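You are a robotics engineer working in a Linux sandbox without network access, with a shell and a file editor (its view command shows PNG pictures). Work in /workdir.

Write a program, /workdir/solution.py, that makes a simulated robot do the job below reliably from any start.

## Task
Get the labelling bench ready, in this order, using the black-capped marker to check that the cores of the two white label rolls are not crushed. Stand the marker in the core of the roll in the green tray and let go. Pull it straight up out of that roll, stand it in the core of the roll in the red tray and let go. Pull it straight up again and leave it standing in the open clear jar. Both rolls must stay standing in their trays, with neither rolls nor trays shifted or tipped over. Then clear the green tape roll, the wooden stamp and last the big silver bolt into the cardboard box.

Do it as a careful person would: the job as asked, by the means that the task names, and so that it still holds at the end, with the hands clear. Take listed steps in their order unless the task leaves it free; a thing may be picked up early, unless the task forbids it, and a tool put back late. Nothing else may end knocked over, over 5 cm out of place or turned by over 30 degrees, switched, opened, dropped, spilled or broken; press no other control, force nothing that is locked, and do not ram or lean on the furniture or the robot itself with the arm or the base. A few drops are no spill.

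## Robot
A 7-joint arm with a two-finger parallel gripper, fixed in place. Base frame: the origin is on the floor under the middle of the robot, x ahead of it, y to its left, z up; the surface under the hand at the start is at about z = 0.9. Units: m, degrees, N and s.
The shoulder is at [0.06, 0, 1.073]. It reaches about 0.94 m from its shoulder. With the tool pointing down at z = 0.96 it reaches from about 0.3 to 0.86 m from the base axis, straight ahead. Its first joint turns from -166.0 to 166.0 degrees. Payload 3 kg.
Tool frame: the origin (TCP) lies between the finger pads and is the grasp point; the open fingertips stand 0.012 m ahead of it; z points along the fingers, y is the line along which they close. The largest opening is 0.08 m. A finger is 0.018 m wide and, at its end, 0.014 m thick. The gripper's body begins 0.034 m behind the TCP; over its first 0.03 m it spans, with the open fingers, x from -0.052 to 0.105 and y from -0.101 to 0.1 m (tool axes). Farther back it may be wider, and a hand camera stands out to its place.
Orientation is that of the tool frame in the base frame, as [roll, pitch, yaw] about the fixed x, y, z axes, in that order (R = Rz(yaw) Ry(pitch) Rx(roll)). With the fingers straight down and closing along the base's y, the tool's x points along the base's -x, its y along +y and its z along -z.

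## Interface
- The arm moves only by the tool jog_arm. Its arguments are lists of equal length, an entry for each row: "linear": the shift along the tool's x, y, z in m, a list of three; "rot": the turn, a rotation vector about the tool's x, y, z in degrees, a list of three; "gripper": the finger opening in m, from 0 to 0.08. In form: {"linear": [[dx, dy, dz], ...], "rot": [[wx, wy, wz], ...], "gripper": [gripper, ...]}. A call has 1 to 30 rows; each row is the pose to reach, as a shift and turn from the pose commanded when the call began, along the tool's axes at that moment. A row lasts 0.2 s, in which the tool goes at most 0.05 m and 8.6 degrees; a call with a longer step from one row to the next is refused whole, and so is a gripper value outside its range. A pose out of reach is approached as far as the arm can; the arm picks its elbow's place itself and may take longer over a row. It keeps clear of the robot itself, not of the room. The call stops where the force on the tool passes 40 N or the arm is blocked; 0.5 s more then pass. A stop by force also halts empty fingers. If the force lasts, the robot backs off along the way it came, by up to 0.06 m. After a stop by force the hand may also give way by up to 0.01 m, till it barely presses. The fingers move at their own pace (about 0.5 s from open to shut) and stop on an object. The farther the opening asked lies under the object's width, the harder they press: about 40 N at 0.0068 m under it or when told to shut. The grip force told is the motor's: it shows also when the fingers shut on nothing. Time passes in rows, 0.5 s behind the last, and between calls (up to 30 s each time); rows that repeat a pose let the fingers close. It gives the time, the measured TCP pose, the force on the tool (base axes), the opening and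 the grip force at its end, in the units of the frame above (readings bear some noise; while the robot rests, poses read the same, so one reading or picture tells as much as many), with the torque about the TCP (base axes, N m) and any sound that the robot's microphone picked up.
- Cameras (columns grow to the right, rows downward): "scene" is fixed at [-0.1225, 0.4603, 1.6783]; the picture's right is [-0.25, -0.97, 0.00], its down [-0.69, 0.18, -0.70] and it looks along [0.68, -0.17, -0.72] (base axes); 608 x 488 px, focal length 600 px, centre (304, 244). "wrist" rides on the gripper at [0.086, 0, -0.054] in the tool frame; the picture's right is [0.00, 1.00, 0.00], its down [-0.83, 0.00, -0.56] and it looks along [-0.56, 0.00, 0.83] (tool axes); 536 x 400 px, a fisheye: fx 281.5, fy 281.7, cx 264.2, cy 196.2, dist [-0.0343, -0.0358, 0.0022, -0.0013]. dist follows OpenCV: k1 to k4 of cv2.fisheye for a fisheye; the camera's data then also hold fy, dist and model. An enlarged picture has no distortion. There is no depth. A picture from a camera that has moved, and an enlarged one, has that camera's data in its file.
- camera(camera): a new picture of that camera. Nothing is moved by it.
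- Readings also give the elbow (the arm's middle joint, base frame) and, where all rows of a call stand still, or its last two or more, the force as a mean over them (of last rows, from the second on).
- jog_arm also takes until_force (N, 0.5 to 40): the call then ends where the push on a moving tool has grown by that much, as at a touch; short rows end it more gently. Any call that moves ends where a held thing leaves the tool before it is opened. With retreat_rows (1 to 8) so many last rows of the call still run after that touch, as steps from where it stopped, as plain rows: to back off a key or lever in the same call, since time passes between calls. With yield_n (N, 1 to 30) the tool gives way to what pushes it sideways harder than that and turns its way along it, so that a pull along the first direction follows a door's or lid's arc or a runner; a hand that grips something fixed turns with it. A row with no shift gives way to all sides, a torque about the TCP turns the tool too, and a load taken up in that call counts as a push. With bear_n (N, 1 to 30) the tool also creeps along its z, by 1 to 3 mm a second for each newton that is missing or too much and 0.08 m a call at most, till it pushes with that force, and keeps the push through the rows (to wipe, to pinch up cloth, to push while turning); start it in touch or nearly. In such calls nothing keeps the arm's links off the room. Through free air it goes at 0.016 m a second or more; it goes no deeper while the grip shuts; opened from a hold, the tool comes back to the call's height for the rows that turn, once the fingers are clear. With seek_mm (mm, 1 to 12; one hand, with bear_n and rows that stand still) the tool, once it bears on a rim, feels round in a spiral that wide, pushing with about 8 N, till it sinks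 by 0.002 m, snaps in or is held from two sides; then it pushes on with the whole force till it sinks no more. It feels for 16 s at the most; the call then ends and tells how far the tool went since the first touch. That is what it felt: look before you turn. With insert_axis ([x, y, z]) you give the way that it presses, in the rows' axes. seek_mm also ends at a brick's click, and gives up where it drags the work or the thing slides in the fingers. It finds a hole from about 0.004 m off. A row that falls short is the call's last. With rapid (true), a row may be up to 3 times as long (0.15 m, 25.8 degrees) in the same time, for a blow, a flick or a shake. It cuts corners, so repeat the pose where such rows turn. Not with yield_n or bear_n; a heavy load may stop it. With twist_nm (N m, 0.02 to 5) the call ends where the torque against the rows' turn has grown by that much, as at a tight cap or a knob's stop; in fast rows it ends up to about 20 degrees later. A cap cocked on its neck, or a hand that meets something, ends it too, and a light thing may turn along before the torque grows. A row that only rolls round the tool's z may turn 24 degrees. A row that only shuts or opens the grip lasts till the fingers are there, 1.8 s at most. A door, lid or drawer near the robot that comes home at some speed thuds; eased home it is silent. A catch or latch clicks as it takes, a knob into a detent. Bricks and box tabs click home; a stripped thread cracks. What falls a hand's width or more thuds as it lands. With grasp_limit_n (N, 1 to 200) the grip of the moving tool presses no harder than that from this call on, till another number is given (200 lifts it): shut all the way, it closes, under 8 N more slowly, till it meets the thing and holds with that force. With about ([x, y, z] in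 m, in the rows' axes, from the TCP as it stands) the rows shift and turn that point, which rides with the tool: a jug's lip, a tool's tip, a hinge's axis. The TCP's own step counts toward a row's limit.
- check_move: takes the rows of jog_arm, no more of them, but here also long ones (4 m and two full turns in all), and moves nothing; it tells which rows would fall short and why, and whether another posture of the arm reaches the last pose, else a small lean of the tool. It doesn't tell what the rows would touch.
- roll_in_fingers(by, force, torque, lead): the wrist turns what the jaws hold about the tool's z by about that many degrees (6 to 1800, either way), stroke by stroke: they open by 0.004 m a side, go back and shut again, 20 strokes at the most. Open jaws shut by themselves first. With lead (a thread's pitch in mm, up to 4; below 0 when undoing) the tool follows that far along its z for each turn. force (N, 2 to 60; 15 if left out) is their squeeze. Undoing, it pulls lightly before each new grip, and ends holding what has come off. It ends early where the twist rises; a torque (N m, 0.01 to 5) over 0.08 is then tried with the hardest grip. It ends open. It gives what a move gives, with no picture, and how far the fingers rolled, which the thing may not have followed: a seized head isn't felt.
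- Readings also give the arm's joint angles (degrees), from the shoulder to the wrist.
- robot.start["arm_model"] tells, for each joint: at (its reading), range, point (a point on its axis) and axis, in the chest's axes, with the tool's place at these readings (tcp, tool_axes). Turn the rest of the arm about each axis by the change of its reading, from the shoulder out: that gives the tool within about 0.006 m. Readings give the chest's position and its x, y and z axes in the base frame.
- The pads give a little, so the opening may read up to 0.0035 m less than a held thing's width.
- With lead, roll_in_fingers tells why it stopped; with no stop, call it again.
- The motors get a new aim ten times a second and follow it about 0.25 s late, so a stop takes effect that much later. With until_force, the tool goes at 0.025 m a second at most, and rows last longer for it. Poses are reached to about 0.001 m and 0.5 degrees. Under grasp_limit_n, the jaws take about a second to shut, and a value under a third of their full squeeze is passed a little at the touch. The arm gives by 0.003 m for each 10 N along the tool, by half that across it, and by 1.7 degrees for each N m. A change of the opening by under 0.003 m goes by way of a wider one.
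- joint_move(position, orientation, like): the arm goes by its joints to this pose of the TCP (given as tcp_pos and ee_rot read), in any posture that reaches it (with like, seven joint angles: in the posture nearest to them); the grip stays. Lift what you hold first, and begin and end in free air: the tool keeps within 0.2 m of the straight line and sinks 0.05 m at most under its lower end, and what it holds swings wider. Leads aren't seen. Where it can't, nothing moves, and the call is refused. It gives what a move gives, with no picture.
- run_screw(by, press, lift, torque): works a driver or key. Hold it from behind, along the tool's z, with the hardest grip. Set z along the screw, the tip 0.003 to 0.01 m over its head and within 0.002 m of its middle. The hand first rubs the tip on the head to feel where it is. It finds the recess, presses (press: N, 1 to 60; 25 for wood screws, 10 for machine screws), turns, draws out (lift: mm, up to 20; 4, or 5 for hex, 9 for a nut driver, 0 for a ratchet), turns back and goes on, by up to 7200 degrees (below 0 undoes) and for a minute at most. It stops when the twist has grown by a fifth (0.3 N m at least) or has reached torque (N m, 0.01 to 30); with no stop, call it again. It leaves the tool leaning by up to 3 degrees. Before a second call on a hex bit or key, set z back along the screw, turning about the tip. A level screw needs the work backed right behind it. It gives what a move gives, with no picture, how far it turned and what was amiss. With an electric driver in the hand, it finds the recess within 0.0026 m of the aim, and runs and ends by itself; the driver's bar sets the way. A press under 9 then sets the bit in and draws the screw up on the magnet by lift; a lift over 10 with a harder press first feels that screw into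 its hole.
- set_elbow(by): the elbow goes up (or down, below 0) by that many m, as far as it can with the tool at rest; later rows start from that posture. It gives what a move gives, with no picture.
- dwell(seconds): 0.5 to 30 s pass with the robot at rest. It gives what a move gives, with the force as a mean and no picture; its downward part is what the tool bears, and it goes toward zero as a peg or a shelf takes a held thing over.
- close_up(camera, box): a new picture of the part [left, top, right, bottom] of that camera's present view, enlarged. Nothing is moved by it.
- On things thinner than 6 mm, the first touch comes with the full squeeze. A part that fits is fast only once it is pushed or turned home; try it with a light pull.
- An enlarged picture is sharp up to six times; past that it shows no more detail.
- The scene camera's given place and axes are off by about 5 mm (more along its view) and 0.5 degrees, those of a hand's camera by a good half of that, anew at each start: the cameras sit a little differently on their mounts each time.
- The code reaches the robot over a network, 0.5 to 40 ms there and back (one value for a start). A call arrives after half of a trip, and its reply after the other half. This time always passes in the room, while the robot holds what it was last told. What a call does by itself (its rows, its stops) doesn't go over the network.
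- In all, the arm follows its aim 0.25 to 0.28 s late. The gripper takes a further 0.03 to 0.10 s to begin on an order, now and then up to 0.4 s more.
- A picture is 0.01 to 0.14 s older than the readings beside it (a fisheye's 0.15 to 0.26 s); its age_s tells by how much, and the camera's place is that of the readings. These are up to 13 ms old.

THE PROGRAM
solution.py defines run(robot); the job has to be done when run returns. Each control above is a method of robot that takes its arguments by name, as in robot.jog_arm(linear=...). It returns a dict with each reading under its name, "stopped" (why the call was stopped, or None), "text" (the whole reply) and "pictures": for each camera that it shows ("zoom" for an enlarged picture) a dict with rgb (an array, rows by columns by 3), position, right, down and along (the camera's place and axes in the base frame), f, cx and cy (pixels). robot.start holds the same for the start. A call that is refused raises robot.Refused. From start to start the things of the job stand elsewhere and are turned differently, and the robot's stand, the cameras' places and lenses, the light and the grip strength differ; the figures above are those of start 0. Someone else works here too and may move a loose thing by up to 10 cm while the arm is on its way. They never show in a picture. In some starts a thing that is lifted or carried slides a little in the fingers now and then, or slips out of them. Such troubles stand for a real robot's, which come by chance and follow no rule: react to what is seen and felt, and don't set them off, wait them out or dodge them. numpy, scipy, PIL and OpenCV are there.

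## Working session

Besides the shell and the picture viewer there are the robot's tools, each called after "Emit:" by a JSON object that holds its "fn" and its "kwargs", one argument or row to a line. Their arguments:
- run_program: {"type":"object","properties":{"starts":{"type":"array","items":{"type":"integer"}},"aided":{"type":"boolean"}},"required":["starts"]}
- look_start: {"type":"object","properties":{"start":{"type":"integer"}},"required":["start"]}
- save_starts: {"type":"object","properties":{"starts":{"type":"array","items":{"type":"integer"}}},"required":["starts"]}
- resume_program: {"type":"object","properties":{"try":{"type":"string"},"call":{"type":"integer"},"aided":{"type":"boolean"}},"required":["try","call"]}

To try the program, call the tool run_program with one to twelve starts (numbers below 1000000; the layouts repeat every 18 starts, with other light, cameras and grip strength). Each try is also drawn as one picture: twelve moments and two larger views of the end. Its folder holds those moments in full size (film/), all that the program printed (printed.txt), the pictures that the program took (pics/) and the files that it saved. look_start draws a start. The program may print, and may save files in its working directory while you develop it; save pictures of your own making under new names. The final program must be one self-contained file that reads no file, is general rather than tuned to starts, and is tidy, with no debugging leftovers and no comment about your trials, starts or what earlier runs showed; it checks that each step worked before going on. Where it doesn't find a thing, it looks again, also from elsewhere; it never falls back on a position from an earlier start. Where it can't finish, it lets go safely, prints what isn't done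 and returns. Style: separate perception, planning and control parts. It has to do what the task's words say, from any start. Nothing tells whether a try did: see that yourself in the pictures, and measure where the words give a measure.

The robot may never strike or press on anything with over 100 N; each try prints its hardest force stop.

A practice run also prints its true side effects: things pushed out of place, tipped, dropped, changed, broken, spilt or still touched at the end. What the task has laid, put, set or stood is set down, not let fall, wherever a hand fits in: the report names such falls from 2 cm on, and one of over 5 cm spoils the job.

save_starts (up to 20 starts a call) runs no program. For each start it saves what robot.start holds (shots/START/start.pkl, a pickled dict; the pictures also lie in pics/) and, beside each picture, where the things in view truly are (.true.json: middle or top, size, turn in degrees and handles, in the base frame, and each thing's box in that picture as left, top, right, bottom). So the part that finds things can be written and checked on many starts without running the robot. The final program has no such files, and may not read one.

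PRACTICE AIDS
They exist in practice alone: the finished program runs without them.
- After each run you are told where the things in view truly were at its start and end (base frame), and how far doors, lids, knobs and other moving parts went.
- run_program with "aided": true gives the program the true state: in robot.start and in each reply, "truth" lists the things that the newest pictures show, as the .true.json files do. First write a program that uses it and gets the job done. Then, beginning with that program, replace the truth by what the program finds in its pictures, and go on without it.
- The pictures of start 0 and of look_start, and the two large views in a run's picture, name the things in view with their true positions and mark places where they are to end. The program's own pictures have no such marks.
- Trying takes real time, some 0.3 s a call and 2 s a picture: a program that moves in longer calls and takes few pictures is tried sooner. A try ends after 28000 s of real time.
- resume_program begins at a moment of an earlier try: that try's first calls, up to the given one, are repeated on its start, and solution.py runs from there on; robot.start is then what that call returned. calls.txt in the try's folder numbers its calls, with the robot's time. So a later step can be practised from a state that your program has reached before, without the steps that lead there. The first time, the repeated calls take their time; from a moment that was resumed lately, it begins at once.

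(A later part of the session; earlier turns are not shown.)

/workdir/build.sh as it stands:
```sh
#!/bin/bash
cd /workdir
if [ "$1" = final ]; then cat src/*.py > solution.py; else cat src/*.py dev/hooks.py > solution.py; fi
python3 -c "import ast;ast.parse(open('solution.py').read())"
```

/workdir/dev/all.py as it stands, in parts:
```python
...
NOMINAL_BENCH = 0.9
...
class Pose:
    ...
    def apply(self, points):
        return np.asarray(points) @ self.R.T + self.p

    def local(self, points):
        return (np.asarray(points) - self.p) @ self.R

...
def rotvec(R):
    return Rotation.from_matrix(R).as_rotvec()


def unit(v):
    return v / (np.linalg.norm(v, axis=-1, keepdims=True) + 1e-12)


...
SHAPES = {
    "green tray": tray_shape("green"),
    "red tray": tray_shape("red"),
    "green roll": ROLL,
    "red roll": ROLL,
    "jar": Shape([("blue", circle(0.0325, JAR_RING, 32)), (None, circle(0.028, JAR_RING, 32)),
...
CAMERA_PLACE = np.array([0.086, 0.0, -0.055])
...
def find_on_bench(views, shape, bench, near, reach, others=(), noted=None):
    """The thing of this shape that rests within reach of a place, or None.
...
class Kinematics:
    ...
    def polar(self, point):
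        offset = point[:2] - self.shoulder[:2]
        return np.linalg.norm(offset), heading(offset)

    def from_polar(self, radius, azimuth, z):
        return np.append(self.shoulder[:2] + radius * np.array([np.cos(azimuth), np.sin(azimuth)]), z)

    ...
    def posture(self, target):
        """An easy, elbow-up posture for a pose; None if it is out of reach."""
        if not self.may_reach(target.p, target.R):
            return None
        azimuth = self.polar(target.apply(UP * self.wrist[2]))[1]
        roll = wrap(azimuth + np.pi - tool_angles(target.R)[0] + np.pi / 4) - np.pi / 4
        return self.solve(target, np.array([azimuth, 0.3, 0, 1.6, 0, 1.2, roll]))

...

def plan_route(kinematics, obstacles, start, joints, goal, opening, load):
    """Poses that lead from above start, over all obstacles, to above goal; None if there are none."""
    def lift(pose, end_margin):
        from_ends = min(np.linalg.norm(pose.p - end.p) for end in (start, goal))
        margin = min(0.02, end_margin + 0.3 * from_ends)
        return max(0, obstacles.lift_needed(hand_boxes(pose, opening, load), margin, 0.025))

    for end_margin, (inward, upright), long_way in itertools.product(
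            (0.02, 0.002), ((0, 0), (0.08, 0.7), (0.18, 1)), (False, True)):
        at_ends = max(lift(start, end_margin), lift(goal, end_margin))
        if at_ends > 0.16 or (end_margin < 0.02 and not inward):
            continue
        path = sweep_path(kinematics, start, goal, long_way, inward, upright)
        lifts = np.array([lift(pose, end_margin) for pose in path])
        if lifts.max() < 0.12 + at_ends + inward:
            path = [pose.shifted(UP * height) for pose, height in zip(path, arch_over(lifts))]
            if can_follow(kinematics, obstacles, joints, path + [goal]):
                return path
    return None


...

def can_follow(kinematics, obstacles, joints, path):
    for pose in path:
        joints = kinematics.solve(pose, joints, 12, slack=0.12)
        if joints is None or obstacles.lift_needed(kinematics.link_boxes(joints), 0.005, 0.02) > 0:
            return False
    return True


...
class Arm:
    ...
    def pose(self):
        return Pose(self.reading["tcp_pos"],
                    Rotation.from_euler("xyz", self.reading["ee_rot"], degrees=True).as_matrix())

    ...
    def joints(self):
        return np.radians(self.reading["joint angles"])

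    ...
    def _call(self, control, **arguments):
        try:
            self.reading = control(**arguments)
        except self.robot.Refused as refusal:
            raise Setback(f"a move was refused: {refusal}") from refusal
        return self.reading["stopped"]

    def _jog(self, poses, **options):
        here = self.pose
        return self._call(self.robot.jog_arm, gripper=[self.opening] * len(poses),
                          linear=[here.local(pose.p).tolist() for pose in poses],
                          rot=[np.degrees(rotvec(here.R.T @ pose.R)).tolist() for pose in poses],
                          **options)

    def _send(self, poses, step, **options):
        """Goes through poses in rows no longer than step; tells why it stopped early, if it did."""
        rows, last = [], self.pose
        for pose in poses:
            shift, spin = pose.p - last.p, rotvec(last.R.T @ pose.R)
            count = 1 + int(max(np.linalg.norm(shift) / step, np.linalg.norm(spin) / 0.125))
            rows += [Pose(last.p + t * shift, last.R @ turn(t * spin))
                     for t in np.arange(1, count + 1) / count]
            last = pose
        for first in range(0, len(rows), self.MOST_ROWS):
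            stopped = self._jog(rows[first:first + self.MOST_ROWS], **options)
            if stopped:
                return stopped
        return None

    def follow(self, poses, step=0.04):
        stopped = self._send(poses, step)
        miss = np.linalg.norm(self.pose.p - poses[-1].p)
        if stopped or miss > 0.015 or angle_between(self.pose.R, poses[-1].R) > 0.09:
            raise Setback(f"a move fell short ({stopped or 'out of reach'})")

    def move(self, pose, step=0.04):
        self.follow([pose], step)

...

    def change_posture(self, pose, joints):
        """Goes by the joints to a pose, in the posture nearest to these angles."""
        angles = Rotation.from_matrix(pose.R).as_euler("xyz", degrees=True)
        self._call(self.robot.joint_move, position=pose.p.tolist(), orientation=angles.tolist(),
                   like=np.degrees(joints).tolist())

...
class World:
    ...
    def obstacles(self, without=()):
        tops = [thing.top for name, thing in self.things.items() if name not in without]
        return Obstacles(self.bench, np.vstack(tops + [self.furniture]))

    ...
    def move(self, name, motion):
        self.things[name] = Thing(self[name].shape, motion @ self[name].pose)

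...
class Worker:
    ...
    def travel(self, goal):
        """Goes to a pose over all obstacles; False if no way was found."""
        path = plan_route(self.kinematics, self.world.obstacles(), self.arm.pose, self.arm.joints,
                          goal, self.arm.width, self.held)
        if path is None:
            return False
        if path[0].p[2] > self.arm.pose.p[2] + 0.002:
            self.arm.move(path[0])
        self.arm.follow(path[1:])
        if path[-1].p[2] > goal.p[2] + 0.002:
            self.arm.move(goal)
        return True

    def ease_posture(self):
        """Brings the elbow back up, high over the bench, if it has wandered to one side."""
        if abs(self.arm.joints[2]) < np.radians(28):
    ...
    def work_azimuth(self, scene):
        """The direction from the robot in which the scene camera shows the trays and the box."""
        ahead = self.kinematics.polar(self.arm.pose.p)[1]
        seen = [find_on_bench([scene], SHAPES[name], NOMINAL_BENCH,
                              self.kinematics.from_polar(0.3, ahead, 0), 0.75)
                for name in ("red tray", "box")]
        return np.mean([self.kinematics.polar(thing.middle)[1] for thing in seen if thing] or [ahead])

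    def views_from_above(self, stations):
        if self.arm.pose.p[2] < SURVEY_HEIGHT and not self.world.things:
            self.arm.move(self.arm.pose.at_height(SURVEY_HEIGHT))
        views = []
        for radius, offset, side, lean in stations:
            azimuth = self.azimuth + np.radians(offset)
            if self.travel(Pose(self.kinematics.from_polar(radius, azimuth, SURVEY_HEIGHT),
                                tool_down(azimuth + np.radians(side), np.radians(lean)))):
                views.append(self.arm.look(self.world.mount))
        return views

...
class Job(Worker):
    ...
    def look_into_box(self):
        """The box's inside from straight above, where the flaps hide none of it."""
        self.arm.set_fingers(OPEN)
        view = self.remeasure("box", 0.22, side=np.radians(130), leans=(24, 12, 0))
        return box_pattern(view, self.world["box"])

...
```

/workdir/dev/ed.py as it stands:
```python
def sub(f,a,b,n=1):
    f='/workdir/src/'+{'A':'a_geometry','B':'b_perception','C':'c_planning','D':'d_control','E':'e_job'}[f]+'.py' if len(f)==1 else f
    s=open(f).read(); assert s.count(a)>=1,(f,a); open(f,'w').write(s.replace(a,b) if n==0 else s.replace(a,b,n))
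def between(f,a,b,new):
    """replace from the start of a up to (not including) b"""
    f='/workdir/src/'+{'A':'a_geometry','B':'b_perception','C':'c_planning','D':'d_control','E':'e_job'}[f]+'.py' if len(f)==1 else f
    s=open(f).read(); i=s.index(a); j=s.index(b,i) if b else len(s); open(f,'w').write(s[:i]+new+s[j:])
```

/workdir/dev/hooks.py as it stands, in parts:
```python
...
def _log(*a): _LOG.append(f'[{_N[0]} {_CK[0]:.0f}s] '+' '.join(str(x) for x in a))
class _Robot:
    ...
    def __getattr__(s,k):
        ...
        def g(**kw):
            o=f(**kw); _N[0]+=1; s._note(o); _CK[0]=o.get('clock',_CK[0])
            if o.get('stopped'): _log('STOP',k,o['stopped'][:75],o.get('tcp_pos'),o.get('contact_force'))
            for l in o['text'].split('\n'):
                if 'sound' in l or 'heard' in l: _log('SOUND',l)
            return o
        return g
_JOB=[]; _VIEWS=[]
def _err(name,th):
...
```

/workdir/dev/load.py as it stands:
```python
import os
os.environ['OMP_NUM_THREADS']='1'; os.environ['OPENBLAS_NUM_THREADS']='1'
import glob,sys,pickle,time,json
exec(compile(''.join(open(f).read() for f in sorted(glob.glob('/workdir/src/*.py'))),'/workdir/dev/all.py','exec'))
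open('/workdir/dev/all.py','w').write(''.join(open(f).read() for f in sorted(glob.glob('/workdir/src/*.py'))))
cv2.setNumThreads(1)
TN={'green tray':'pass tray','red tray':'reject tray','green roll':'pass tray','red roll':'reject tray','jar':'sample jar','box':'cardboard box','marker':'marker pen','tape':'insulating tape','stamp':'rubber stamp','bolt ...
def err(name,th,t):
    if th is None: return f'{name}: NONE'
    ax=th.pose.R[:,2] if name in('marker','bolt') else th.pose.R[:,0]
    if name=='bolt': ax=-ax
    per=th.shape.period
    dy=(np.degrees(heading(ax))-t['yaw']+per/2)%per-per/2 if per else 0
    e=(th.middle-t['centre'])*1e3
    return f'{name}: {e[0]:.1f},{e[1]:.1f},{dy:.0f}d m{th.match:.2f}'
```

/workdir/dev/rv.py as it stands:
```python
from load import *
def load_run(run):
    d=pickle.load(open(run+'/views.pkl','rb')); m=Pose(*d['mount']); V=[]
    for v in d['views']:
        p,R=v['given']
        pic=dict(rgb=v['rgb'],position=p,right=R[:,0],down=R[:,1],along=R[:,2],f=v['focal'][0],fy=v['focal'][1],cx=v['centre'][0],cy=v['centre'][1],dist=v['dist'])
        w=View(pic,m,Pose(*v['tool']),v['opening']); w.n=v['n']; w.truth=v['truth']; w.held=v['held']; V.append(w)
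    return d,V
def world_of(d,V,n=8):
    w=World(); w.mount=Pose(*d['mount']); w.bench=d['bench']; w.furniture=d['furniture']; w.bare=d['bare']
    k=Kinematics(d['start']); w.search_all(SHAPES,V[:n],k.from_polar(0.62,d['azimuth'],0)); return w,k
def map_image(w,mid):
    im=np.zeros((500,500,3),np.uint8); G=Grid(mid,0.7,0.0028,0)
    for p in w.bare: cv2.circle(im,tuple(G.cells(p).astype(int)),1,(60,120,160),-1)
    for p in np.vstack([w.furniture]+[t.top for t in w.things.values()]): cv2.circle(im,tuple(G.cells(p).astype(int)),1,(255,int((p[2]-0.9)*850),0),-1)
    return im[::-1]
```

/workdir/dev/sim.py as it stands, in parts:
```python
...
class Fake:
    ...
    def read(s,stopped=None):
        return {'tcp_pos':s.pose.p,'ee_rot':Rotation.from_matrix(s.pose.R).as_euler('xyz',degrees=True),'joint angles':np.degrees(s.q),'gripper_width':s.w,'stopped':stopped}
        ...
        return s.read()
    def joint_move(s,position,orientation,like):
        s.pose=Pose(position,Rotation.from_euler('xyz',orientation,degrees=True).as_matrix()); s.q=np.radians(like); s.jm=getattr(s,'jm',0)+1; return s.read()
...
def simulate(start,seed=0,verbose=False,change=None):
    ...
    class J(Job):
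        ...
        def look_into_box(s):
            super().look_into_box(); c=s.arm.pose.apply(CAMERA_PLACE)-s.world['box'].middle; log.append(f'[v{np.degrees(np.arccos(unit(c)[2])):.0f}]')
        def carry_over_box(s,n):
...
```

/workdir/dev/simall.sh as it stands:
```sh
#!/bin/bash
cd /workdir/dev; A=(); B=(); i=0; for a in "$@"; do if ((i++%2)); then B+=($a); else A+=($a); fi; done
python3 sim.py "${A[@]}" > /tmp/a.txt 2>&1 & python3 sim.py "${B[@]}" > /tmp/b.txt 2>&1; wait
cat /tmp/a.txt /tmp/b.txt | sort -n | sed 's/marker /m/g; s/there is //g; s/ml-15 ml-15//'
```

```bash
cd /workdir; cat > /tmp/e.py <<'EOF'
import sys; sys.path.insert(0,'/workdir/dev')
from ed import *
between('E','        ahead = self.kinematics.polar(self.arm.pose.p)[1]\n        seen','    def views_from_above','''        def find(name, near, reach):
            return find_on_bench([scene], SHAPES[name], NOMINAL_BENCH, near, reach)

        ahead = self.kinematics.from_polar(0.3, self.kinematics.polar(self.arm.pose.p)[1], 0)
        green, red = (find(name, ahead, 0.85) for name in ("green tray", "red tray"))
        box = green and find("box", green.middle, 0.5)
        ends = [red, box] if red and box else [green or red]
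        return np.mean([self.kinematics.polar(end.middle if end else ahead)[1] for end in ends])

''')
sub('E','''        path = plan_route(self.kinematics, self.world.obstacles(), self.arm.pose, self.arm.joints,
                          goal, self.arm.width, self.held)
        if path is None:''','''        paths = routes(self.kinematics, self.world.obstacles(), self.arm.pose, self.arm.joints,
                       goal, self.arm.width, self.held)
        path = next((path for path in paths if self.arm.can_follow(path + [goal])), None)
        if path is None:''')
sub('E','''            self.arm.move(goal)
        return True
''','''            self.arm.move(goal)
        if abs(self.arm.joints[2]) > np.radians(35):
            self.arm.raise_elbow()
        return True
''')
sub('C','''def plan_route(kinematics, obstacles, start, joints, goal, opening, load):
    """Poses that lead from above start, over all obstacles, to above goal; None if there are none."""''','''def routes(kinematics, obstacles, start, joints, goal, opening, load):
    """Lists of poses that lead from above start, over all obstacles, to above goal."""''')
sub('C','''            if can_follow(kinematics, obstacles, joints, path + [goal]):
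                return path
    return None
''','''            if links_stay_free(kinematics, obstacles, joints, path + [goal]):
                yield path
''')
sub('C','def can_follow(','def links_stay_free(')
between('D','    def _jog(','    def _send(','''    def _rows(self, poses):
        here = self.pose
        return {"linear": [here.local(pose.p).tolist() for pose in poses],
                "rot": [np.degrees(rotvec(here.R.T @ pose.R)).tolist() for pose in poses],
                "gripper": [self.opening] * len(poses)}

    def _jog(self, poses, **options):
        return self._call(self.robot.jog_arm, **self._rows(poses), **options)

''')
sub('D','''    def follow(self''','''    def can_follow(self, poses):
        """Whether the robot finds all these poses within its reach and clear of its own body."""
        picks = np.linspace(0, len(poses) - 1, min(len(poses), self.MOST_ROWS)).round().astype(int)
        try:
            reply = self.robot.check_move(**self._rows([poses[i] for i in picks]))
        except self.robot.Refused:
            return False
        return "fall short" not in reply["text"]

    def follow(self''')
sub('D','''    def change_posture(''','''    def raise_elbow(self):
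        self._call(self.robot.set_elbow, by=0.3)

    def change_posture(''')
s=open('/workdir/dev/sim.py').read()
s=s.replace("    def joint_move(s,","    def check_move(s,**k): return {'text':''}\n    def set_elbow(s,by):\n        q=s.k.posture(s.pose)\n        if q is not None and abs(q[6]-s.q[6])<1.5: s.q=q\n        return s.read()\n    def joint_move(s,")
s=s.replace("super().look_into_box(); c=s.arm.pose.apply(CAMERA_PLACE)-s.world['box'].middle; log.append(f'[v{np.degrees(np.arccos(unit(c)[2])):.0f}]')","r=super().look_into_box(); a=np.degrees(np.arccos(unit(s.arm.pose.apply(CAMERA_PLACE)-s.world['box'].middle)[2])); a>5 and log.append(f'[v{a:.0f}]'); return r")
open('/workdir/dev/sim.py','w').write(s)
s=open('/workdir/dev/hooks.py').read()
s=s.replace("            if o.get('stopped')","            if k=='check_move' and 'fall short' in o['text']: _log('CHECK',len(kw['rot']),o['text'][:150])\n            if k=='set_elbow': _log('elbow',_Q[0],o['joint angles'])\n            _Q[0]=o.get('joint angles',_Q[0])\n            if o.get('stopped')")
s=s.replace("_JOB=[];","_Q=[0]; _JOB=[];")
open('/workdir/dev/hooks.py','w').write(s)
EOF
python3 /tmp/e.py; grep -n "plan_route" src/*.py dev/*.py | grep -v all.py; grep -B7 -A1 "bolt has slipped" runs/012_start44/log.txt runs/012_start49/log.txt | cut -c20-190
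```

```text
dev/dbg2.py:10:            print('  ',ang(c.pose.R),round(c.fall,3),np.degrees(k.posture(c.pose)).round(),plan_route(k,w.obstacles(),job.arm.pose,job.arm.joints,c.pose.shifted(UP*(BOX_HOVER-c.fall)),job.arm.width,job.held) is not None)
dev/dbg2.py:17:    G_=job.grasps_for_box(name); print('  ranked',len(G_),[(ang(g.pose.R),plan_route(k,w.obstacles(),job.arm.pose,job.arm.joints,g.pose.shifted(UP*HOVER),0.08,None) is not None) for g in G_[:8]])
g.txt-[242 426s] measure box:0.4,0.9,1.5 m0.85
g.txt-[242 426s] changed 2092
g.txt-[242 426s] done: put the stamp in the box
g.txt-[247 436s] measure bolt:1.0,-1.5,-1.5 m0.78
g.txt-[250 446s] measure bolt:-0.4,0.2,-1.5 m0.80
g.txt-[260 458s] STOP jog_arm stopped in row 10: the force on the tool changed by as much as was asked; t [0.4846, 0.1414, 0.914] [0.5, 0.1, -0.4]
g.txt-[263 462s] holding bolt p[0.4838 0.1419 0.9148] yaw-24 lean10 q[  36   -4  -17  152  -18   26 -122] w0.0085
g.txt:[264 464s] SETBACK the bolt has slipped out of the fingers
g.txt-[264 464s] let go bolt p[0.4841 0.1429 0.9437] yaw-24 lean10 q[  36   -8  -17  151  -18   31 -122] w0.0001 [0.5, 0.7, -0.4] low z 0.9284

g.txt-[231 424s] SETBACK the bolt is no longer under the fingers
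g.txt-[236 433s] TRACKED 54mm bolt:2.3,2.2,-0.4 m0.77
g.txt-[236 433s] measure bolt:2.1,2.2,-0.4 m0.76
g.txt-[239 436s] measure bolt:2.7,2.5,-0.4 m0.76
g.txt-[242 440s] measure bolt:1.2,1.9,-0.4 m0.76
g.txt-[252 452s] STOP jog_arm stopped in row 13: the force on the tool changed by as much as was asked; t [0.502, 0.2825, 0.9124] [-0.5, -1.0, 0.3]
g.txt-[255 456s] holding bolt p[0.5019 0.2825 0.9131] yaw-156 lean-0 q[ 35  10  -2 132   0  38   8] w0.009
g.txt:[256 457s] SETBACK the bolt has slipped out of the fingers
g.txt-[256 457s] let go bolt p[0.5019 0.2827 0.9441] yaw-156 lean-0 q[ 35   6  -2 131   0  42   8] w0.0 [0.7, -0.9, -0.5] low z 0.9315
```

```bash
cd /workdir; sed -i 's/plan_route(\([^;]*\)) is not None/next(routes(\1),None) is not None/' dev/dbg2.py; ./build.sh; dev/simall.sh 2 14
```

```text
2 0 OK   36s r0.84 ml0 ml38  tape l-10 -> l-19 f41 c2.7 stamp l-19 -> l-25 f26 c3.1 bolt l-10 -> l-19 f46 c1.8
14 0 OK   27s r0.82 ml38  tape l-10 -> l-10 f41 c0.9 stamp l19 -> l19 f24 c0.6 bolt l-10 -> l-10 f46 c0.1
```

Emit:
{"fn": "run_program", "kwargs": {
  "starts": [36,46,50,56,57,58,60,61,65,66],
  "aided": true
}}

```text
start 36: the program ran to its end; ended at 487 s after 335 calls; force stops 0; side effects: none; picture: runs/017_start36/film.png
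truly, at the start (base frame, m): marker pen middle [0.41, 0.31, 0.909], turned -132.0 degrees; pass tray middle [0.552, 0.438, 0.914], turned -135.0 degrees; table stand middle [-0.605, -1.644, 0.37], turned -135.0 degrees; reject tray middle [0.453, 0.537, 0.914], turned -135.0 degrees; sample jar middle [0.366, 0.574, 0.941], turned -135.0 degrees; insulating tape middle [0.575, 0.291, 0.909], turned -128.0 degrees; cardboard box middle [0.633, 0.149, 0.944], turned 57.0 degrees; rubber stamp middle [0.793, 0.226, 0.939], turned -44.0 degrees; bolt middle [0.674, 0.414, 0.909], turned -155.0 degrees; label roll middle [0.552, 0.438, 0.933], turned -135.0 degrees; label roll middle [0.453, 0.537, 0.933], turned -135.0 degrees
truly, at the end (base frame, m): marker pen middle [0.367, 0.574, 0.971], turned 85.0 degrees; pass tray middle [0.552, 0.438, 0.914], turned -135.0 degrees; table stand middle [-0.605, -1.644, 0.37], turned -135.0 degrees; reject tray middle [0.453, 0.537, 0.914], turned -135.0 degrees; sample jar middle [0.367, 0.574, 0.941], turned -135.0 degrees; insulating tape middle [0.648, 0.171, 0.913], turned -99.0 degrees; cardboard box middle [0.633, 0.149, 0.944], turned 57.0 degrees; rubber stamp middle [0.616, 0.126, 0.943], turned -38.0 degrees; bolt middle [0.646, 0.166, 0.932], turned 0.0 degrees; label roll middle [0.552, 0.438, 0.933], turned -135.0 degrees; label roll middle [0.453, 0.537, 0.933], turned -135.0 degrees; cable tie middle [0.741, 0.03, 0.902], turned -45.0 degrees; cable tie middle [0.756, 0.045, 0.902], turned -42.0 degrees; cable tie middle [0.771, 0.06, 0.902], turned -39.0 degrees; jar lid middle [0.587, 0.586, 0.907], turned 49.0 degrees
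truly, parts that move: print button slides from 0 (shut) to 2 (open) mm: -0 at the start, -0 to -0 on the way, -0 at the end; top middle fixings cabinet drawer slides from 0 (shut) to 125 (open) mm: 0 at the start, 0 to 0 on the way, 0 at the end; top left fixings cabinet drawer slides from 0 (shut) to 125 (open) mm: 0 at the start, 0 to 0 on the way, 0 at the end; printer lid turns from 0 (shut) to 105 (open) degrees: -0 at the start, -0 to -0 on the way, -0 at the end; middle left fixings cabinet drawer slides from 0 (shut) to 125 (open) mm: 0 at the start, 0 to 0 on the way, 0 at the end; bottom left fixings cabinet drawer slides from 0 (shut) to 125 (open) mm: 0 at the start, 0 to 0 on the way, 0 at the end; middle middle fixings cabinet drawer slides from 0 (shut) to 125 (open) mm: 0 at the start, 0 to 0 on the way, 0 at the end; middle right fixings cabinet drawer slides from 0 (shut) to 125 (open) mm: 0 at the start, 0 to 0 on the way, 0 at the end

start 46: the program ran to its end; ended at 545 s after 353 calls; force stops 0; side effects: none; picture: runs/017_start46/film.png
truly, at the start (base frame, m): marker pen middle [0.366, 0.378, 0.909], turned 177.0 degrees; pass tray middle [0.551, 0.439, 0.914], turned -135.0 degrees; table stand middle [-0.604, -1.644, 0.37], turned -135.0 degrees; reject tray middle [0.452, 0.537, 0.914], turned -135.0 degrees; sample jar middle [0.254, 0.45, 0.941], turned -49.0 degrees; insulating tape middle [0.615, 0.562, 0.909], turned 112.0 degrees; cardboard box middle [0.693, 0.26, 0.944], turned -143.0 degrees; rubber stamp middle [0.745, 0.42, 0.939], turned 3.0 degrees; bolt middle [0.605, 0.328, 0.909], turned -153.0 degrees; label roll middle [0.551, 0.439, 0.933], turned -135.0 degrees; label roll middle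 [0.452, 0.537, 0.933], turned -135.0 degrees; ink pad middle [0.169, 0.622, 0.908], turned -135.0 degrees
truly, at the end (base frame, m): marker pen middle [0.255, 0.45, 0.971], turned 93.0 degrees; pass tray middle [0.551, 0.439, 0.914], turned -135.0 degrees; table stand middle [-0.604, -1.644, 0.37], turned -135.0 degrees; reject tray middle [0.452, 0.537, 0.914], turned -135.0 degrees; sample jar middle [0.254, 0.45, 0.941], turned -49.0 degrees; insulating tape middle [0.711, 0.272, 0.913], turned 66.0 degrees; cardboard box middle [0.693, 0.26, 0.944], turned -143.0 degrees; rubber stamp middle [0.663, 0.24, 0.943], turned 126.0 degrees; bolt middle [0.712, 0.26, 0.927], turned -84.0 degrees; label roll middle [0.551, 0.439, 0.933], turned -135.0 degrees; label roll middle [0.452, 0.537, 0.933], turned -135.0 degrees; cable tie middle [0.771, 0.06, 0.902], turned -39.0 degrees; cable tie middle [0.756, 0.045, 0.902], turned -42.0 degrees; cable tie middle [0.741, 0.03, 0.902], turned -45.0 degrees; right workbench drawer middle [0.589, 0.336, 0.778], slid to 0.0 (shut 0.0, open 0.415); top left fixings cabinet drawer middle [0.877, 0.551, 1.132], slid to 0.0 (shut 0.0, open 0.125)
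truly, parts that move: print button slides from 0 (shut) to 2 (open) mm: -0 at the start, -0 to -0 on the way, -0 at the end; top left fixings cabinet drawer slides from 0 (shut) to 125 (open) mm: 0 at the start, 0 to 0 on the way, 0 at the end; middle left fixings cabinet drawer slides from 0 (shut) to 125 (open) mm: 0 at the start, 0 to 0 on the way, 0 at the end; top middle fixings cabinet drawer slides from 0 (shut) to 125 (open) mm: 0 at the start, 0 to 0 on the way, 0 at the end; printer lid turns from 0 (shut) to 105 (open) degrees: -0 at the start, -0 to -0 on the way, -0 at the end; right workbench drawer slides from 0 (shut) to 415 (open) mm: 0 at the start, 0 to 0 on the way, 0 at the end; bottom left fixings cabinet drawer slides from 0 (shut) to 125 (open) mm: 0 at the start, 0 to 0 on the way, 0 at the end; middle middle fixings cabinet drawer slides from 0 (shut) to 125 (open) mm: 0 at the start, 0 to 0 on the way, 0 at the end

start 50: the program ran to its end; ended at 545 s after 364 calls; force stops 0; side effects: none; picture: runs/017_start50/film.png
truly, at the start (base frame, m): marker pen middle [0.409, 0.313, 0.909], turned -76.0 degrees; pass tray middle [0.552, 0.438, 0.914], turned -135.0 degrees; table stand middle [-0.605, -1.644, 0.37], turned -135.0 degrees; reject tray middle [0.453, 0.537, 0.914], turned -135.0 degrees; sample jar middle [0.366, 0.574, 0.941], turned -135.0 degrees; insulating tape middle [0.581, 0.313, 0.909], turned -66.0 degrees; cardboard box middle [0.86, 0.167, 0.944], turned 70.0 degrees; rubber stamp middle [0.713, 0.313, 0.939], turned -42.0 degrees; bolt middle [0.666, 0.163, 0.909], turned -128.0 degrees; label roll middle [0.552, 0.438, 0.933], turned -135.0 degrees; label roll middle [0.453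, 0.537, 0.933], turned -135.0 degrees
truly, at the end (base frame, m): marker pen middle [0.368, 0.575, 0.971], turned 118.0 degrees; pass tray middle [0.552, 0.438, 0.914], turned -135.0 degrees; table stand middle [-0.605, -1.644, 0.37], turned -135.0 degrees; reject tray middle [0.453, 0.537, 0.914], turned -135.0 degrees; sample jar middle [0.366, 0.574, 0.941], turned -135.0 degrees; insulating tape middle [0.853, 0.148, 0.913], turned -126.0 degrees; cardboard box middle [0.86, 0.167, 0.944], turned 70.0 degrees; rubber stamp middle [0.877, 0.2, 0.943], turned 156.0 degrees; bolt middle [0.851, 0.14, 0.932], turned 134.0 degrees; label roll middle [0.552, 0.438, 0.933], turned -135.0 degrees; label roll middle [0.453, 0.537, 0.933], turned -135.0 degrees; cable tie middle [0.771, 0.06, 0.902], turned -39.0 degrees; cable tie middle [0.756, 0.045, 0.902], turned -42.0 degrees; cable tie middle [0.741, 0.03, 0.902], turned -45.0 degrees; top right fixings cabinet drawer middle [1.06, 0.368, 1.132], slid to 0.0 (shut 0.0, open 0.125); top middle fixings cabinet drawer middle [0.969, 0.46, 1.132], slid to 0.0 (shut 0.0, open 0.125)
truly, parts that move: print button slides from 0 (shut) to 2 (open) mm: -0 at the start, -0 to -0 on the way, -0 at the end; top middle fixings cabinet drawer slides from 0 (shut) to 125 (open) mm: 0 at the start, 0 to 0 on the way, 0 at the end; top left fixings cabinet drawer slides from 0 (shut) to 125 (open) mm: 0 at the start, 0 to 0 on the way, 0 at the end; printer lid turns from 0 (shut) to 105 (open) degrees: -0 at the start, -0 to -0 on the way, -0 at the end; middle left fixings cabinet drawer slides from 0 (shut) to 125 (open) mm: 0 at the start, 0 to 0 on the way, 0 at the end; bottom left fixings cabinet drawer slides from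 0 (shut) to 125 (open) mm: 0 at the start, 0 to 0 on the way, 0 at the end; middle middle fixings cabinet drawer slides from 0 (shut) to 125 (open) mm: 0 at the start, 0 to 0 on the way, 0 at the end; middle right fixings cabinet drawer slides from 0 (shut) to 125 (open) mm: 0 at the start, 0 to 0 on the way, 0 at the end

start 56: the program ran to its end; ended at 534 s after 324 calls; force stops 0; side effects: none; picture: runs/017_start56/film.png
truly, at the start (base frame, m): marker pen middle [0.453, 0.412, 0.909], turned 137.0 degrees; pass tray middle [0.552, 0.438, 0.914], turned -135.0 degrees; table stand middle [-0.605, -1.644, 0.37], turned -135.0 degrees; reject tray middle [0.453, 0.537, 0.914], turned -135.0 degrees; sample jar middle [0.366, 0.574, 0.941], turned -135.0 degrees; insulating tape middle [0.547, 0.171, 0.909], turned -142.0 degrees; cardboard box middle [0.88, 0.18, 0.944], turned -92.0 degrees; rubber stamp middle [0.644, 0.245, 0.939], turned -95.0 degrees; bolt middle [0.711, 0.164, 0.909], turned -44.0 degrees; label roll middle [0.552, 0.438, 0.933], turned -135.0 degrees; label roll middle [0.453, 0.537, 0.933], turned -135.0 degrees
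truly, at the end (base frame, m): marker pen middle [0.367, 0.574, 0.971], turned 100.0 degrees; pass tray middle [0.552, 0.438, 0.914], turned -135.0 degrees; table stand middle [-0.605, -1.644, 0.37], turned -135.0 degrees; reject tray middle [0.453, 0.537, 0.914], turned -135.0 degrees; sample jar middle [0.367, 0.574, 0.941], turned -135.0 degrees; insulating tape middle [0.883, 0.162, 0.913], turned 54.0 degrees; cardboard box middle [0.88, 0.18, 0.944], turned -92.0 degrees; rubber stamp middle [0.887, 0.218, 0.943], turned -10.0 degrees; bolt middle [0.873, 0.155, 0.931], turned 169.0 degrees; label roll middle [0.552, 0.438, 0.933], turned -135.0 degrees; label roll middle [0.453, 0.537, 0.933], turned -135.0 degrees; cable tie middle [0.771, 0.06, 0.902], turned -39.0 degrees; cable tie middle [0.756, 0.045, 0.902], turned -42.0 degrees; top right fixings cabinet drawer middle [1.06, 0.368, 1.132], slid to 0.0 (shut 0.0, open 0.125); middle right fixings cabinet drawer middle [1.06, 0.368, 1.035], slid to 0.0 (shut 0.0, open 0.125); top middle fixings cabinet drawer middle [0.969, 0.46, 1.132], slid to 0.0 (shut 0.0, open 0.125)
truly, parts that move: print button slides from 0 (shut) to 2 (open) mm: -0 at the start, -0 to -0 on the way, -0 at the end; top middle fixings cabinet drawer slides from 0 (shut) to 125 (open) mm: 0 at the start, 0 to 0 on the way, 0 at the end; top left fixings cabinet drawer slides from 0 (shut) to 125 (open) mm: 0 at the start, 0 to 0 on the way, 0 at the end; printer lid turns from 0 (shut) to 105 (open) degrees: -0 at the start, -0 to -0 on the way, -0 at the end; middle left fixings cabinet drawer slides from 0 (shut) to 125 (open) mm: 0 at the start, 0 to 0 on the way, 0 at the end; bottom left fixings cabinet drawer slides from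 0 (shut) to 125 (open) mm: 0 at the start, 0 to 0 on the way, 0 at the end; middle middle fixings cabinet drawer slides from 0 (shut) to 125 (open) mm: 0 at the start, 0 to 0 on the way, 0 at the end; top right fixings cabinet drawer slides from 0 (shut) to 125 (open) mm: 0 at the start, 0 to 0 on the way, 0 at the end

start 57: the program ran to its end; ended at 561 s after 353 calls; force stops 0; side effects: none; picture: runs/017_start57/film.png
truly, at the start (base frame, m): marker pen middle [0.429, 0.192, 0.909], turned 132.0 degrees; pass tray middle [0.516, 0.403, 0.914], turned -135.0 degrees; table stand middle [-0.64, -1.679, 0.37], turned -135.0 degrees; reject tray middle [0.417, 0.502, 0.914], turned -135.0 degrees; sample jar middle [0.308, 0.332, 0.941], turned 95.0 degrees; insulating tape middle [0.661, 0.128, 0.909], turned -164.0 degrees; cardboard box middle [0.844, 0.225, 0.944], turned -145.0 degrees; rubber stamp middle [0.694, 0.532, 0.939], turned -166.0 degrees; bolt middle [0.561, 0.227, 0.909], turned 32.0 degrees; label roll middle [0.516, 0.403, 0.933], turned -135.0 degrees; label roll middle [0.417, 0.502, 0.933], turned -135.0 degrees
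truly, at the end (base frame, m): marker pen middle [0.309, 0.331, 0.971], turned 65.0 degrees; pass tray middle [0.516, 0.403, 0.914], turned -135.0 degrees; table stand middle [-0.64, -1.679, 0.37], turned -135.0 degrees; reject tray middle [0.417, 0.502, 0.914], turned -135.0 degrees; sample jar middle [0.308, 0.332, 0.941], turned 95.0 degrees; insulating tape middle [0.839, 0.217, 0.913], turned 93.0 degrees; cardboard box middle [0.844, 0.225, 0.944], turned -145.0 degrees; rubber stamp middle [0.853, 0.234, 0.962], turned 139.0 degrees; bolt middle [0.561, 0.227, 0.909], turned 32.0 degrees; label roll middle [0.516, 0.403, 0.933], turned -135.0 degrees; label roll middle [0.417, 0.502, 0.933], turned -135.0 degrees; top right fixings cabinet drawer middle [1.025, 0.333, 1.132], slid to 0.0 (shut 0.0, open 0.125); top middle fixings cabinet drawer middle [0.933, 0.424, 1.132], slid to 0.0 (shut 0.0, open 0.125); middle right fixings cabinet drawer middle [1.025, 0.333, 1.035], slid to 0.0 (shut 0.0, open 0.125); cable tie middle [0.735, 0.024, 0.902], turned -39.0 degrees; middle middle fixings cabinet drawer middle [0.933, 0.424, 1.035], slid to 0.0 (shut 0.0, open 0.125)
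truly, parts that move: print button slides from 0 (shut) to 2 (open) mm: -0 at the start, -0 to -0 on the way, -0 at the end; printer lid turns from 0 (shut) to 105 (open) degrees: -0 at the start, -0 to -0 on the way, -0 at the end; top middle fixings cabinet drawer slides from 0 (shut) to 125 (open) mm: 0 at the start, 0 to 0 on the way, 0 at the end; top left fixings cabinet drawer slides from 0 (shut) to 125 (open) mm: 0 at the start, 0 to 0 on the way, 0 at the end; top right fixings cabinet drawer slides from 0 (shut) to 125 (open) mm: 0 at the start, 0 to 0 on the way, 0 at the end; middle middle fixings cabinet drawer slides from 0 (shut) to 125 (open) mm: 0 at the start, 0 to 0 on the way, 0 at the end; middle left fixings cabinet drawer slides from 0 (shut) to 125 (open) mm: 0 at the start, 0 to 0 on the way, 0 at the end; bottom left fixings cabinet drawer slides from 0 (shut) to 125 (open) mm: 0 at the start, 0 to 0 on the way, 0 at the end
NOT done: put the stamp in the box
NOT done: put the bolt in the box

start 58: the program ran to its end; ended at 489 s after 313 calls; force stops 0; side effects: none; picture: runs/017_start58/film.png
truly, at the start (base frame, m): marker pen middle [0.31, 0.489, 0.909], turned 112.0 degrees; pass tray middle [0.233, 0.615, 0.914], turned -135.0 degrees; table stand middle [-0.922, -1.467, 0.37], turned -135.0 degrees; reject tray middle [0.134, 0.714, 0.914], turned -135.0 degrees; sample jar middle [0.048, 0.751, 0.941], turned -135.0 degrees; insulating tape middle [0.406, 0.402, 0.909], turned 6.0 degrees; cardboard box middle [0.513, 0.299, 0.944], turned 128.0 degrees; rubber stamp middle [0.484, 0.608, 0.939], turned 58.0 degrees; bolt middle [0.192, 0.391, 0.909], turned -36.0 degrees; label roll middle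 [0.233, 0.615, 0.933], turned -135.0 degrees; label roll middle [0.134, 0.714, 0.933], turned -135.0 degrees; cable tie middle [0.423, 0.206, 0.902], turned -45.0 degrees; cable tie middle [0.438, 0.221, 0.902], turned -42.0 degrees; cable tie middle [0.452, 0.236, 0.902], turned -39.0 degrees
truly, at the end (base frame, m): marker pen middle [0.05, 0.752, 0.971], turned 72.0 degrees; pass tray middle [0.233, 0.615, 0.914], turned -135.0 degrees; table stand middle [-0.922, -1.467, 0.37], turned -135.0 degrees; reject tray middle [0.134, 0.714, 0.914], turned -135.0 degrees; sample jar middle [0.048, 0.751, 0.941], turned -135.0 degrees; insulating tape middle [0.534, 0.284, 0.913], turned 129.0 degrees; cardboard box middle [0.513, 0.299, 0.944], turned 128.0 degrees; rubber stamp middle [0.503, 0.319, 0.943], turned -135.0 degrees; bolt middle [0.531, 0.279, 0.932], turned 14.0 degrees; label roll middle [0.233, 0.615, 0.933], turned -135.0 degrees; label roll middle [0.134, 0.714, 0.933], turned -135.0 degrees; cable tie middle [0.452, 0.236, 0.902], turned -39.0 degrees; cable tie middle [0.438, 0.221, 0.902], turned -42.0 degrees; cable tie middle [0.423, 0.206, 0.902], turned -45.0 degrees; top right fixings cabinet drawer middle [0.742, 0.545, 1.132], slid to 0.0 (shut 0.0, open 0.125); middle right fixings cabinet drawer middle [0.742, 0.545, 1.035], slid to 0.0 (shut 0.0, open 0.125)
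truly, parts that move: top left fixings cabinet drawer slides from 0 (shut) to 125 (open) mm: 0 at the start, 0 to 0 on the way, 0 at the end; top middle fixings cabinet drawer slides from 0 (shut) to 125 (open) mm: 0 at the start, 0 to 0 on the way, 0 at the end; top right fixings cabinet drawer slides from 0 (shut) to 125 (open) mm: 0 at the start, 0 to 0 on the way, 0 at the end; middle right fixings cabinet drawer slides from 0 (shut) to 125 (open) mm: 0 at the start, 0 to 0 on the way, 0 at the end; middle middle fixings cabinet drawer slides from 0 (shut) to 125 (open) mm: 0 at the start, 0 to 0 on the way, 0 at the end; middle left fixings cabinet drawer slides from 0 (shut) to 125 (open) mm: 0 at the start, 0 to 0 on the way, 0 at the end; print button slides from 0 (shut) to 2 (open) mm: -0 at the start, -0 to -0 on the way, -0 at the end; printer lid turns from 0 (shut) to 105 (open) degrees: -0 at the start, -0 to -0 on the way, -0 at the end

start 60: the program ran to its end; ended at 517 s after 326 calls; force stops 0; side effects: none; picture: runs/017_start60/film.png
truly, at the start (base frame, m): marker pen middle [0.407, 0.223, 0.909], turned -60.0 degrees; pass tray middle [0.552, 0.368, 0.914], turned -135.0 degrees; table stand middle [-0.605, -1.715, 0.37], turned -135.0 degrees; reject tray middle [0.453, 0.467, 0.914], turned -135.0 degrees; sample jar middle [0.366, 0.503, 0.941], turned -135.0 degrees; insulating tape middle [0.444, 0.305, 0.909], turned 14.0 degrees; cardboard box middle [0.853, 0.151, 0.944], turned 20.0 degrees; rubber stamp middle [0.785, 0.338, 0.939], turned 172.0 degrees; bolt middle [0.681, 0.214, 0.909], turned -112.0 degrees; label roll middle [0.552, 0.368, 0.933], turned -135.0 degrees; label roll middle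 [0.453, 0.467, 0.933], turned -135.0 degrees; print button middle [0.37, 0.613, 0.976], slid to -0.0 (shut 0.0, open 0.002); jar lid middle [0.587, 0.515, 0.907], turned 49.0 degrees; printer lid middle [0.404, 0.691, 0.98], turned to -0.0 degrees (shut 0.0, open 105.0); label printer middle [0.371, 0.657, 0.937], turned -45.0 degrees
truly, at the end (base frame, m): pass tray middle [0.552, 0.368, 0.914], turned -135.0 degrees; table stand middle [-0.605, -1.715, 0.37], turned -135.0 degrees; reject tray middle [0.453, 0.467, 0.914], turned -135.0 degrees; insulating tape middle [0.839, 0.153, 0.913], turned -13.0 degrees; cardboard box middle [0.853, 0.151, 0.944], turned 20.0 degrees; rubber stamp middle [0.888, 0.169, 0.943], turned 113.0 degrees; bolt middle [0.836, 0.143, 0.926], turned -110.0 degrees; label roll middle [0.551, 0.368, 0.933], turned -135.0 degrees; label roll middle [0.453, 0.467, 0.933], turned -135.0 degrees; top middle fixings cabinet drawer middle [0.969, 0.389, 1.132], slid to 0.0 (shut 0.0, open 0.125); middle middle fixings cabinet drawer middle [0.969, 0.389, 1.035], slid to 0.0 (shut 0.0, open 0.125); top right fixings cabinet drawer middle [1.06, 0.297, 1.132], slid to 0.0 (shut 0.0, open 0.125); small bolt middle [0.968, 0.391, 1.012], turned -32.0 degrees; cable tie middle [0.771, -0.011, 0.902], turned -39.0 degrees; middle right fixings cabinet drawer middle [1.06, 0.297, 1.035], slid to 0.0 (shut 0.0, open 0.125); small nut middle [1.061, 0.299, 1.011], turned -135.0 degrees
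truly, parts that move: print button slides from 0 (shut) to 2 (open) mm: -0 at the start, -0 to -0 on the way, -0 at the end; printer lid turns from 0 (shut) to 105 (open) degrees: -0 at the start, -0 to -0 on the way, -0 at the end; top middle fixings cabinet drawer slides from 0 (shut) to 125 (open) mm: 0 at the start, 0 to 0 on the way, 0 at the end; top left fixings cabinet drawer slides from 0 (shut) to 125 (open) mm: 0 at the start, 0 to 0 on the way, 0 at the end; top right fixings cabinet drawer slides from 0 (shut) to 125 (open) mm: 0 at the start, 0 to 0 on the way, 0 at the end; middle middle fixings cabinet drawer slides from 0 (shut) to 125 (open) mm: 0 at the start, 0 to 0 on the way, 0 at the end; middle left fixings cabinet drawer slides from 0 (shut) to 125 (open) mm: 0 at the start, 0 to 0 on the way, 0 at the end; bottom left fixings cabinet drawer slides from 0 (shut) to 125 (open) mm: 0 at the start, 0 to 0 on the way, 0 at the end

start 61: the program ran to its end; ended at 491 s after 332 calls; force stops 0; side effects: none; picture: runs/017_start61/film.png
truly, at the start (base frame, m): marker pen middle [0.439, 0.363, 0.909], turned -146.0 degrees; pass tray middle [0.552, 0.438, 0.914], turned -135.0 degrees; table stand middle [-0.605, -1.644, 0.37], turned -135.0 degrees; reject tray middle [0.453, 0.537, 0.914], turned -135.0 degrees; sample jar middle [0.249, 0.477, 0.941], turned 154.0 degrees; insulating tape middle [0.816, 0.416, 0.909], turned -69.0 degrees; cardboard box middle [0.855, 0.122, 0.944], turned 29.0 degrees; rubber stamp middle [0.648, 0.147, 0.939], turned 120.0 degrees; bolt middle [0.429, 0.247, 0.909], turned 21.0 degrees; label roll middle [0.552, 0.438, 0.933], turned -135.0 degrees; label roll middle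 [0.453, 0.537, 0.933], turned -135.0 degrees; print button middle [0.37, 0.684, 0.976], slid to -0.0 (shut 0.0, open 0.002)
truly, at the end (base frame, m): marker pen middle [0.249, 0.476, 0.971], turned 64.0 degrees; pass tray middle [0.552, 0.438, 0.914], turned -135.0 degrees; table stand middle [-0.605, -1.644, 0.37], turned -135.0 degrees; reject tray middle [0.453, 0.537, 0.914], turned -135.0 degrees; sample jar middle [0.249, 0.477, 0.941], turned 154.0 degrees; insulating tape middle [0.839, 0.113, 0.913], turned -137.0 degrees; cardboard box middle [0.855, 0.122, 0.944], turned 29.0 degrees; rubber stamp middle [0.885, 0.14, 0.943], turned -61.0 degrees; bolt middle [0.851, 0.096, 0.929], turned -99.0 degrees; label roll middle [0.552, 0.438, 0.933], turned -135.0 degrees; label roll middle [0.453, 0.537, 0.933], turned -135.0 degrees; cable tie middle [0.771, 0.06, 0.902], turned -39.0 degrees; cable tie middle [0.756, 0.045, 0.902], turned -42.0 degrees; cable tie middle [0.741, 0.03, 0.902], turned -45.0 degrees; top right fixings cabinet drawer middle [1.06, 0.368, 1.132], slid to 0.0 (shut 0.0, open 0.125); middle right fixings cabinet drawer middle [1.06, 0.368, 1.035], slid to 0.0 (shut 0.0, open 0.125)
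truly, parts that move: print button slides from 0 (shut) to 2 (open) mm: -0 at the start, -0 to -0 on the way, -0 at the end; top middle fixings cabinet drawer slides from 0 (shut) to 125 (open) mm: 0 at the start, 0 to 0 on the way, 0 at the end; top left fixings cabinet drawer slides from 0 (shut) to 125 (open) mm: 0 at the start, 0 to 0 on the way, 0 at the end; printer lid turns from 0 (shut) to 105 (open) degrees: -0 at the start, -0 to -0 on the way, -0 at the end; middle left fixings cabinet drawer slides from 0 (shut) to 125 (open) mm: 0 at the start, 0 to 0 on the way, 0 at the end; bottom left fixings cabinet drawer slides from 0 (shut) to 125 (open) mm: 0 at the start, 0 to 0 on the way, 0 at the end; middle middle fixings cabinet drawer slides from 0 (shut) to 125 (open) mm: 0 at the start, 0 to 0 on the way, 0 at the end; middle right fixings cabinet drawer slides from 0 (shut) to 125 (open) mm: 0 at the start, 0 to 0 on the way, 0 at the end

start 65: the program ran to its end; ended at 528 s after 339 calls; force stops 0; side effects: none; picture: runs/017_start65/film.png
truly, at the start (base frame, m): marker pen middle [0.448, 0.145, 0.909], turned -47.0 degrees; pass tray middle [0.552, 0.368, 0.914], turned -135.0 degrees; table stand middle [-0.605, -1.715, 0.37], turned -135.0 degrees; reject tray middle [0.453, 0.467, 0.914], turned -135.0 degrees; sample jar middle [0.325, 0.329, 0.941], turned 105.0 degrees; insulating tape middle [0.732, 0.361, 0.909], turned 149.0 degrees; cardboard box middle [0.814, 0.088, 0.944], turned 59.0 degrees; rubber stamp middle [0.832, 0.298, 0.939], turned 115.0 degrees; bolt middle [0.712, 0.255, 0.909], turned 109.0 degrees; label roll middle [0.552, 0.368, 0.933], turned -135.0 degrees; label roll middle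 [0.453, 0.467, 0.933], turned -135.0 degrees; print button middle [0.37, 0.613, 0.976], slid to -0.0 (shut 0.0, open 0.002)
truly, at the end (base frame, m): marker pen middle [0.325, 0.329, 0.971], turned 67.0 degrees; pass tray middle [0.552, 0.368, 0.914], turned -135.0 degrees; table stand middle [-0.605, -1.715, 0.37], turned -135.0 degrees; reject tray middle [0.453, 0.467, 0.914], turned -135.0 degrees; sample jar middle [0.325, 0.329, 0.941], turned 105.0 degrees; insulating tape middle [0.824, 0.105, 0.913], turned 179.0 degrees; cardboard box middle [0.814, 0.088, 0.944], turned 59.0 degrees; rubber stamp middle [0.796, 0.06, 0.943], turned 146.0 degrees; bolt middle [0.829, 0.102, 0.932], turned 89.0 degrees; label roll middle [0.552, 0.368, 0.933], turned -135.0 degrees; label roll middle [0.453, 0.467, 0.933], turned -135.0 degrees; cable tie middle [0.771, -0.011, 0.902], turned -39.0 degrees; cable tie middle [0.756, -0.026, 0.902], turned -42.0 degrees; cable tie middle [0.741, -0.041, 0.902], turned -45.0 degrees; top middle fixings cabinet drawer middle [0.969, 0.389, 1.132], slid to 0.0 (shut 0.0, open 0.125); middle middle fixings cabinet drawer middle [0.969, 0.389, 1.035], slid to 0.0 (shut 0.0, open 0.125)
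truly, parts that move: print button slides from 0 (shut) to 2 (open) mm: -0 at the start, -0 to -0 on the way, -0 at the end; printer lid turns from 0 (shut) to 105 (open) degrees: -0 at the start, -0 to -0 on the way, -0 at the end; top middle fixings cabinet drawer slides from 0 (shut) to 125 (open) mm: 0 at the start, 0 to 0 on the way, 0 at the end; top left fixings cabinet drawer slides from 0 (shut) to 125 (open) mm: 0 at the start, 0 to 0 on the way, 0 at the end; middle left fixings cabinet drawer slides from 0 (shut) to 125 (open) mm: 0 at the start, 0 to 0 on the way, 0 at the end; bottom left fixings cabinet drawer slides from 0 (shut) to 125 (open) mm: 0 at the start, 0 to 0 on the way, 0 at the end; right workbench drawer slides from 0 (shut) to 415 (open) mm: 0 at the start, 0 to 0 on the way, 0 at the end; middle middle fixings cabinet drawer slides from 0 (shut) to 125 (open) mm: 0 at the start, 0 to 0 on the way, 0 at the end

start 66: the program ran to its end; ended at 458 s after 285 calls; force stops 0; side effects: none; picture: runs/017_start66/film.png
truly, at the start (base frame, m): marker pen middle [0.366, 0.274, 0.909], turned -42.0 degrees; pass tray middle [0.481, 0.368, 0.914], turned -135.0 degrees; table stand middle [-0.675, -1.715, 0.37], turned -135.0 degrees; reject tray middle [0.382, 0.467, 0.914], turned -135.0 degrees; sample jar middle [0.477, 0.532, 0.941], turned -127.0 degrees; insulating tape middle [0.529, 0.107, 0.909], turned -55.0 degrees; cardboard box middle [0.712, 0.151, 0.944], turned -159.0 degrees; rubber stamp middle [0.796, 0.266, 0.939], turned -16.0 degrees; bolt middle [0.464, 0.066, 0.909], turned 149.0 degrees; label roll middle [0.481, 0.368, 0.933], turned -135.0 degrees; label roll middle [0.382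, 0.467, 0.933], turned -135.0 degrees; cable tie middle [0.67, -0.041, 0.902], turned -45.0 degrees; cable tie middle [0.685, -0.026, 0.902], turned -42.0 degrees; cable tie middle [0.7, -0.011, 0.902], turned -39.0 degrees
truly, at the end (base frame, m): marker pen middle [0.478, 0.533, 0.971], turned 93.0 degrees; pass tray middle [0.481, 0.368, 0.914], turned -135.0 degrees; table stand middle [-0.675, -1.715, 0.37], turned -135.0 degrees; reject tray middle [0.382, 0.467, 0.914], turned -135.0 degrees; sample jar middle [0.477, 0.532, 0.941], turned -127.0 degrees; insulating tape middle [0.696, 0.149, 0.913], turned 61.0 degrees; cardboard box middle [0.707, 0.148, 0.944], turned -159.0 degrees; rubber stamp middle [0.748, 0.154, 0.943], turned 102.0 degrees; bolt middle [0.7, 0.106, 0.909], turned -154.0 degrees; label roll middle [0.481, 0.368, 0.933], turned -135.0 degrees; label roll middle [0.382, 0.467, 0.933], turned -135.0 degrees; cable tie middle [0.7, -0.011, 0.902], turned -39.0 degrees; cable tie middle [0.685, -0.026, 0.902], turned -42.0 degrees; cable tie middle [0.67, -0.041, 0.902], turned -45.0 degrees; top middle fixings cabinet drawer middle [0.898, 0.389, 1.132], slid to 0.0 (shut 0.0, open 0.125); middle middle fixings cabinet drawer middle [0.898, 0.389, 1.035], slid to 0.0 (shut 0.0, open 0.125)
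truly, parts that move: print button slides from 0 (shut) to 2 (open) mm: -0 at the start, -0 to -0 on the way, -0 at the end; printer lid turns from 0 (shut) to 105 (open) degrees: -0 at the start, -0 to -0 on the way, -0 at the end; top left fixings cabinet drawer slides from 0 (shut) to 125 (open) mm: 0 at the start, 0 to 0 on the way, 0 at the end; top middle fixings cabinet drawer slides from 0 (shut) to 125 (open) mm: 0 at the start, 0 to 0 on the way, 0 at the end; top right fixings cabinet drawer slides from 0 (shut) to 125 (open) mm: 0 at the start, 0 to 0 on the way, 0 at the end; middle middle fixings cabinet drawer slides from 0 (shut) to 125 (open) mm: 0 at the start, 0 to 0 on the way, 0 at the end; middle left fixings cabinet drawer slides from 0 (shut) to 125 (open) mm: 0 at the start, 0 to 0 on the way, 0 at the end; bottom left fixings cabinet drawer slides from 0 (shut) to 125 (open) mm: 0 at the start, 0 to 0 on the way, 0 at the end
```

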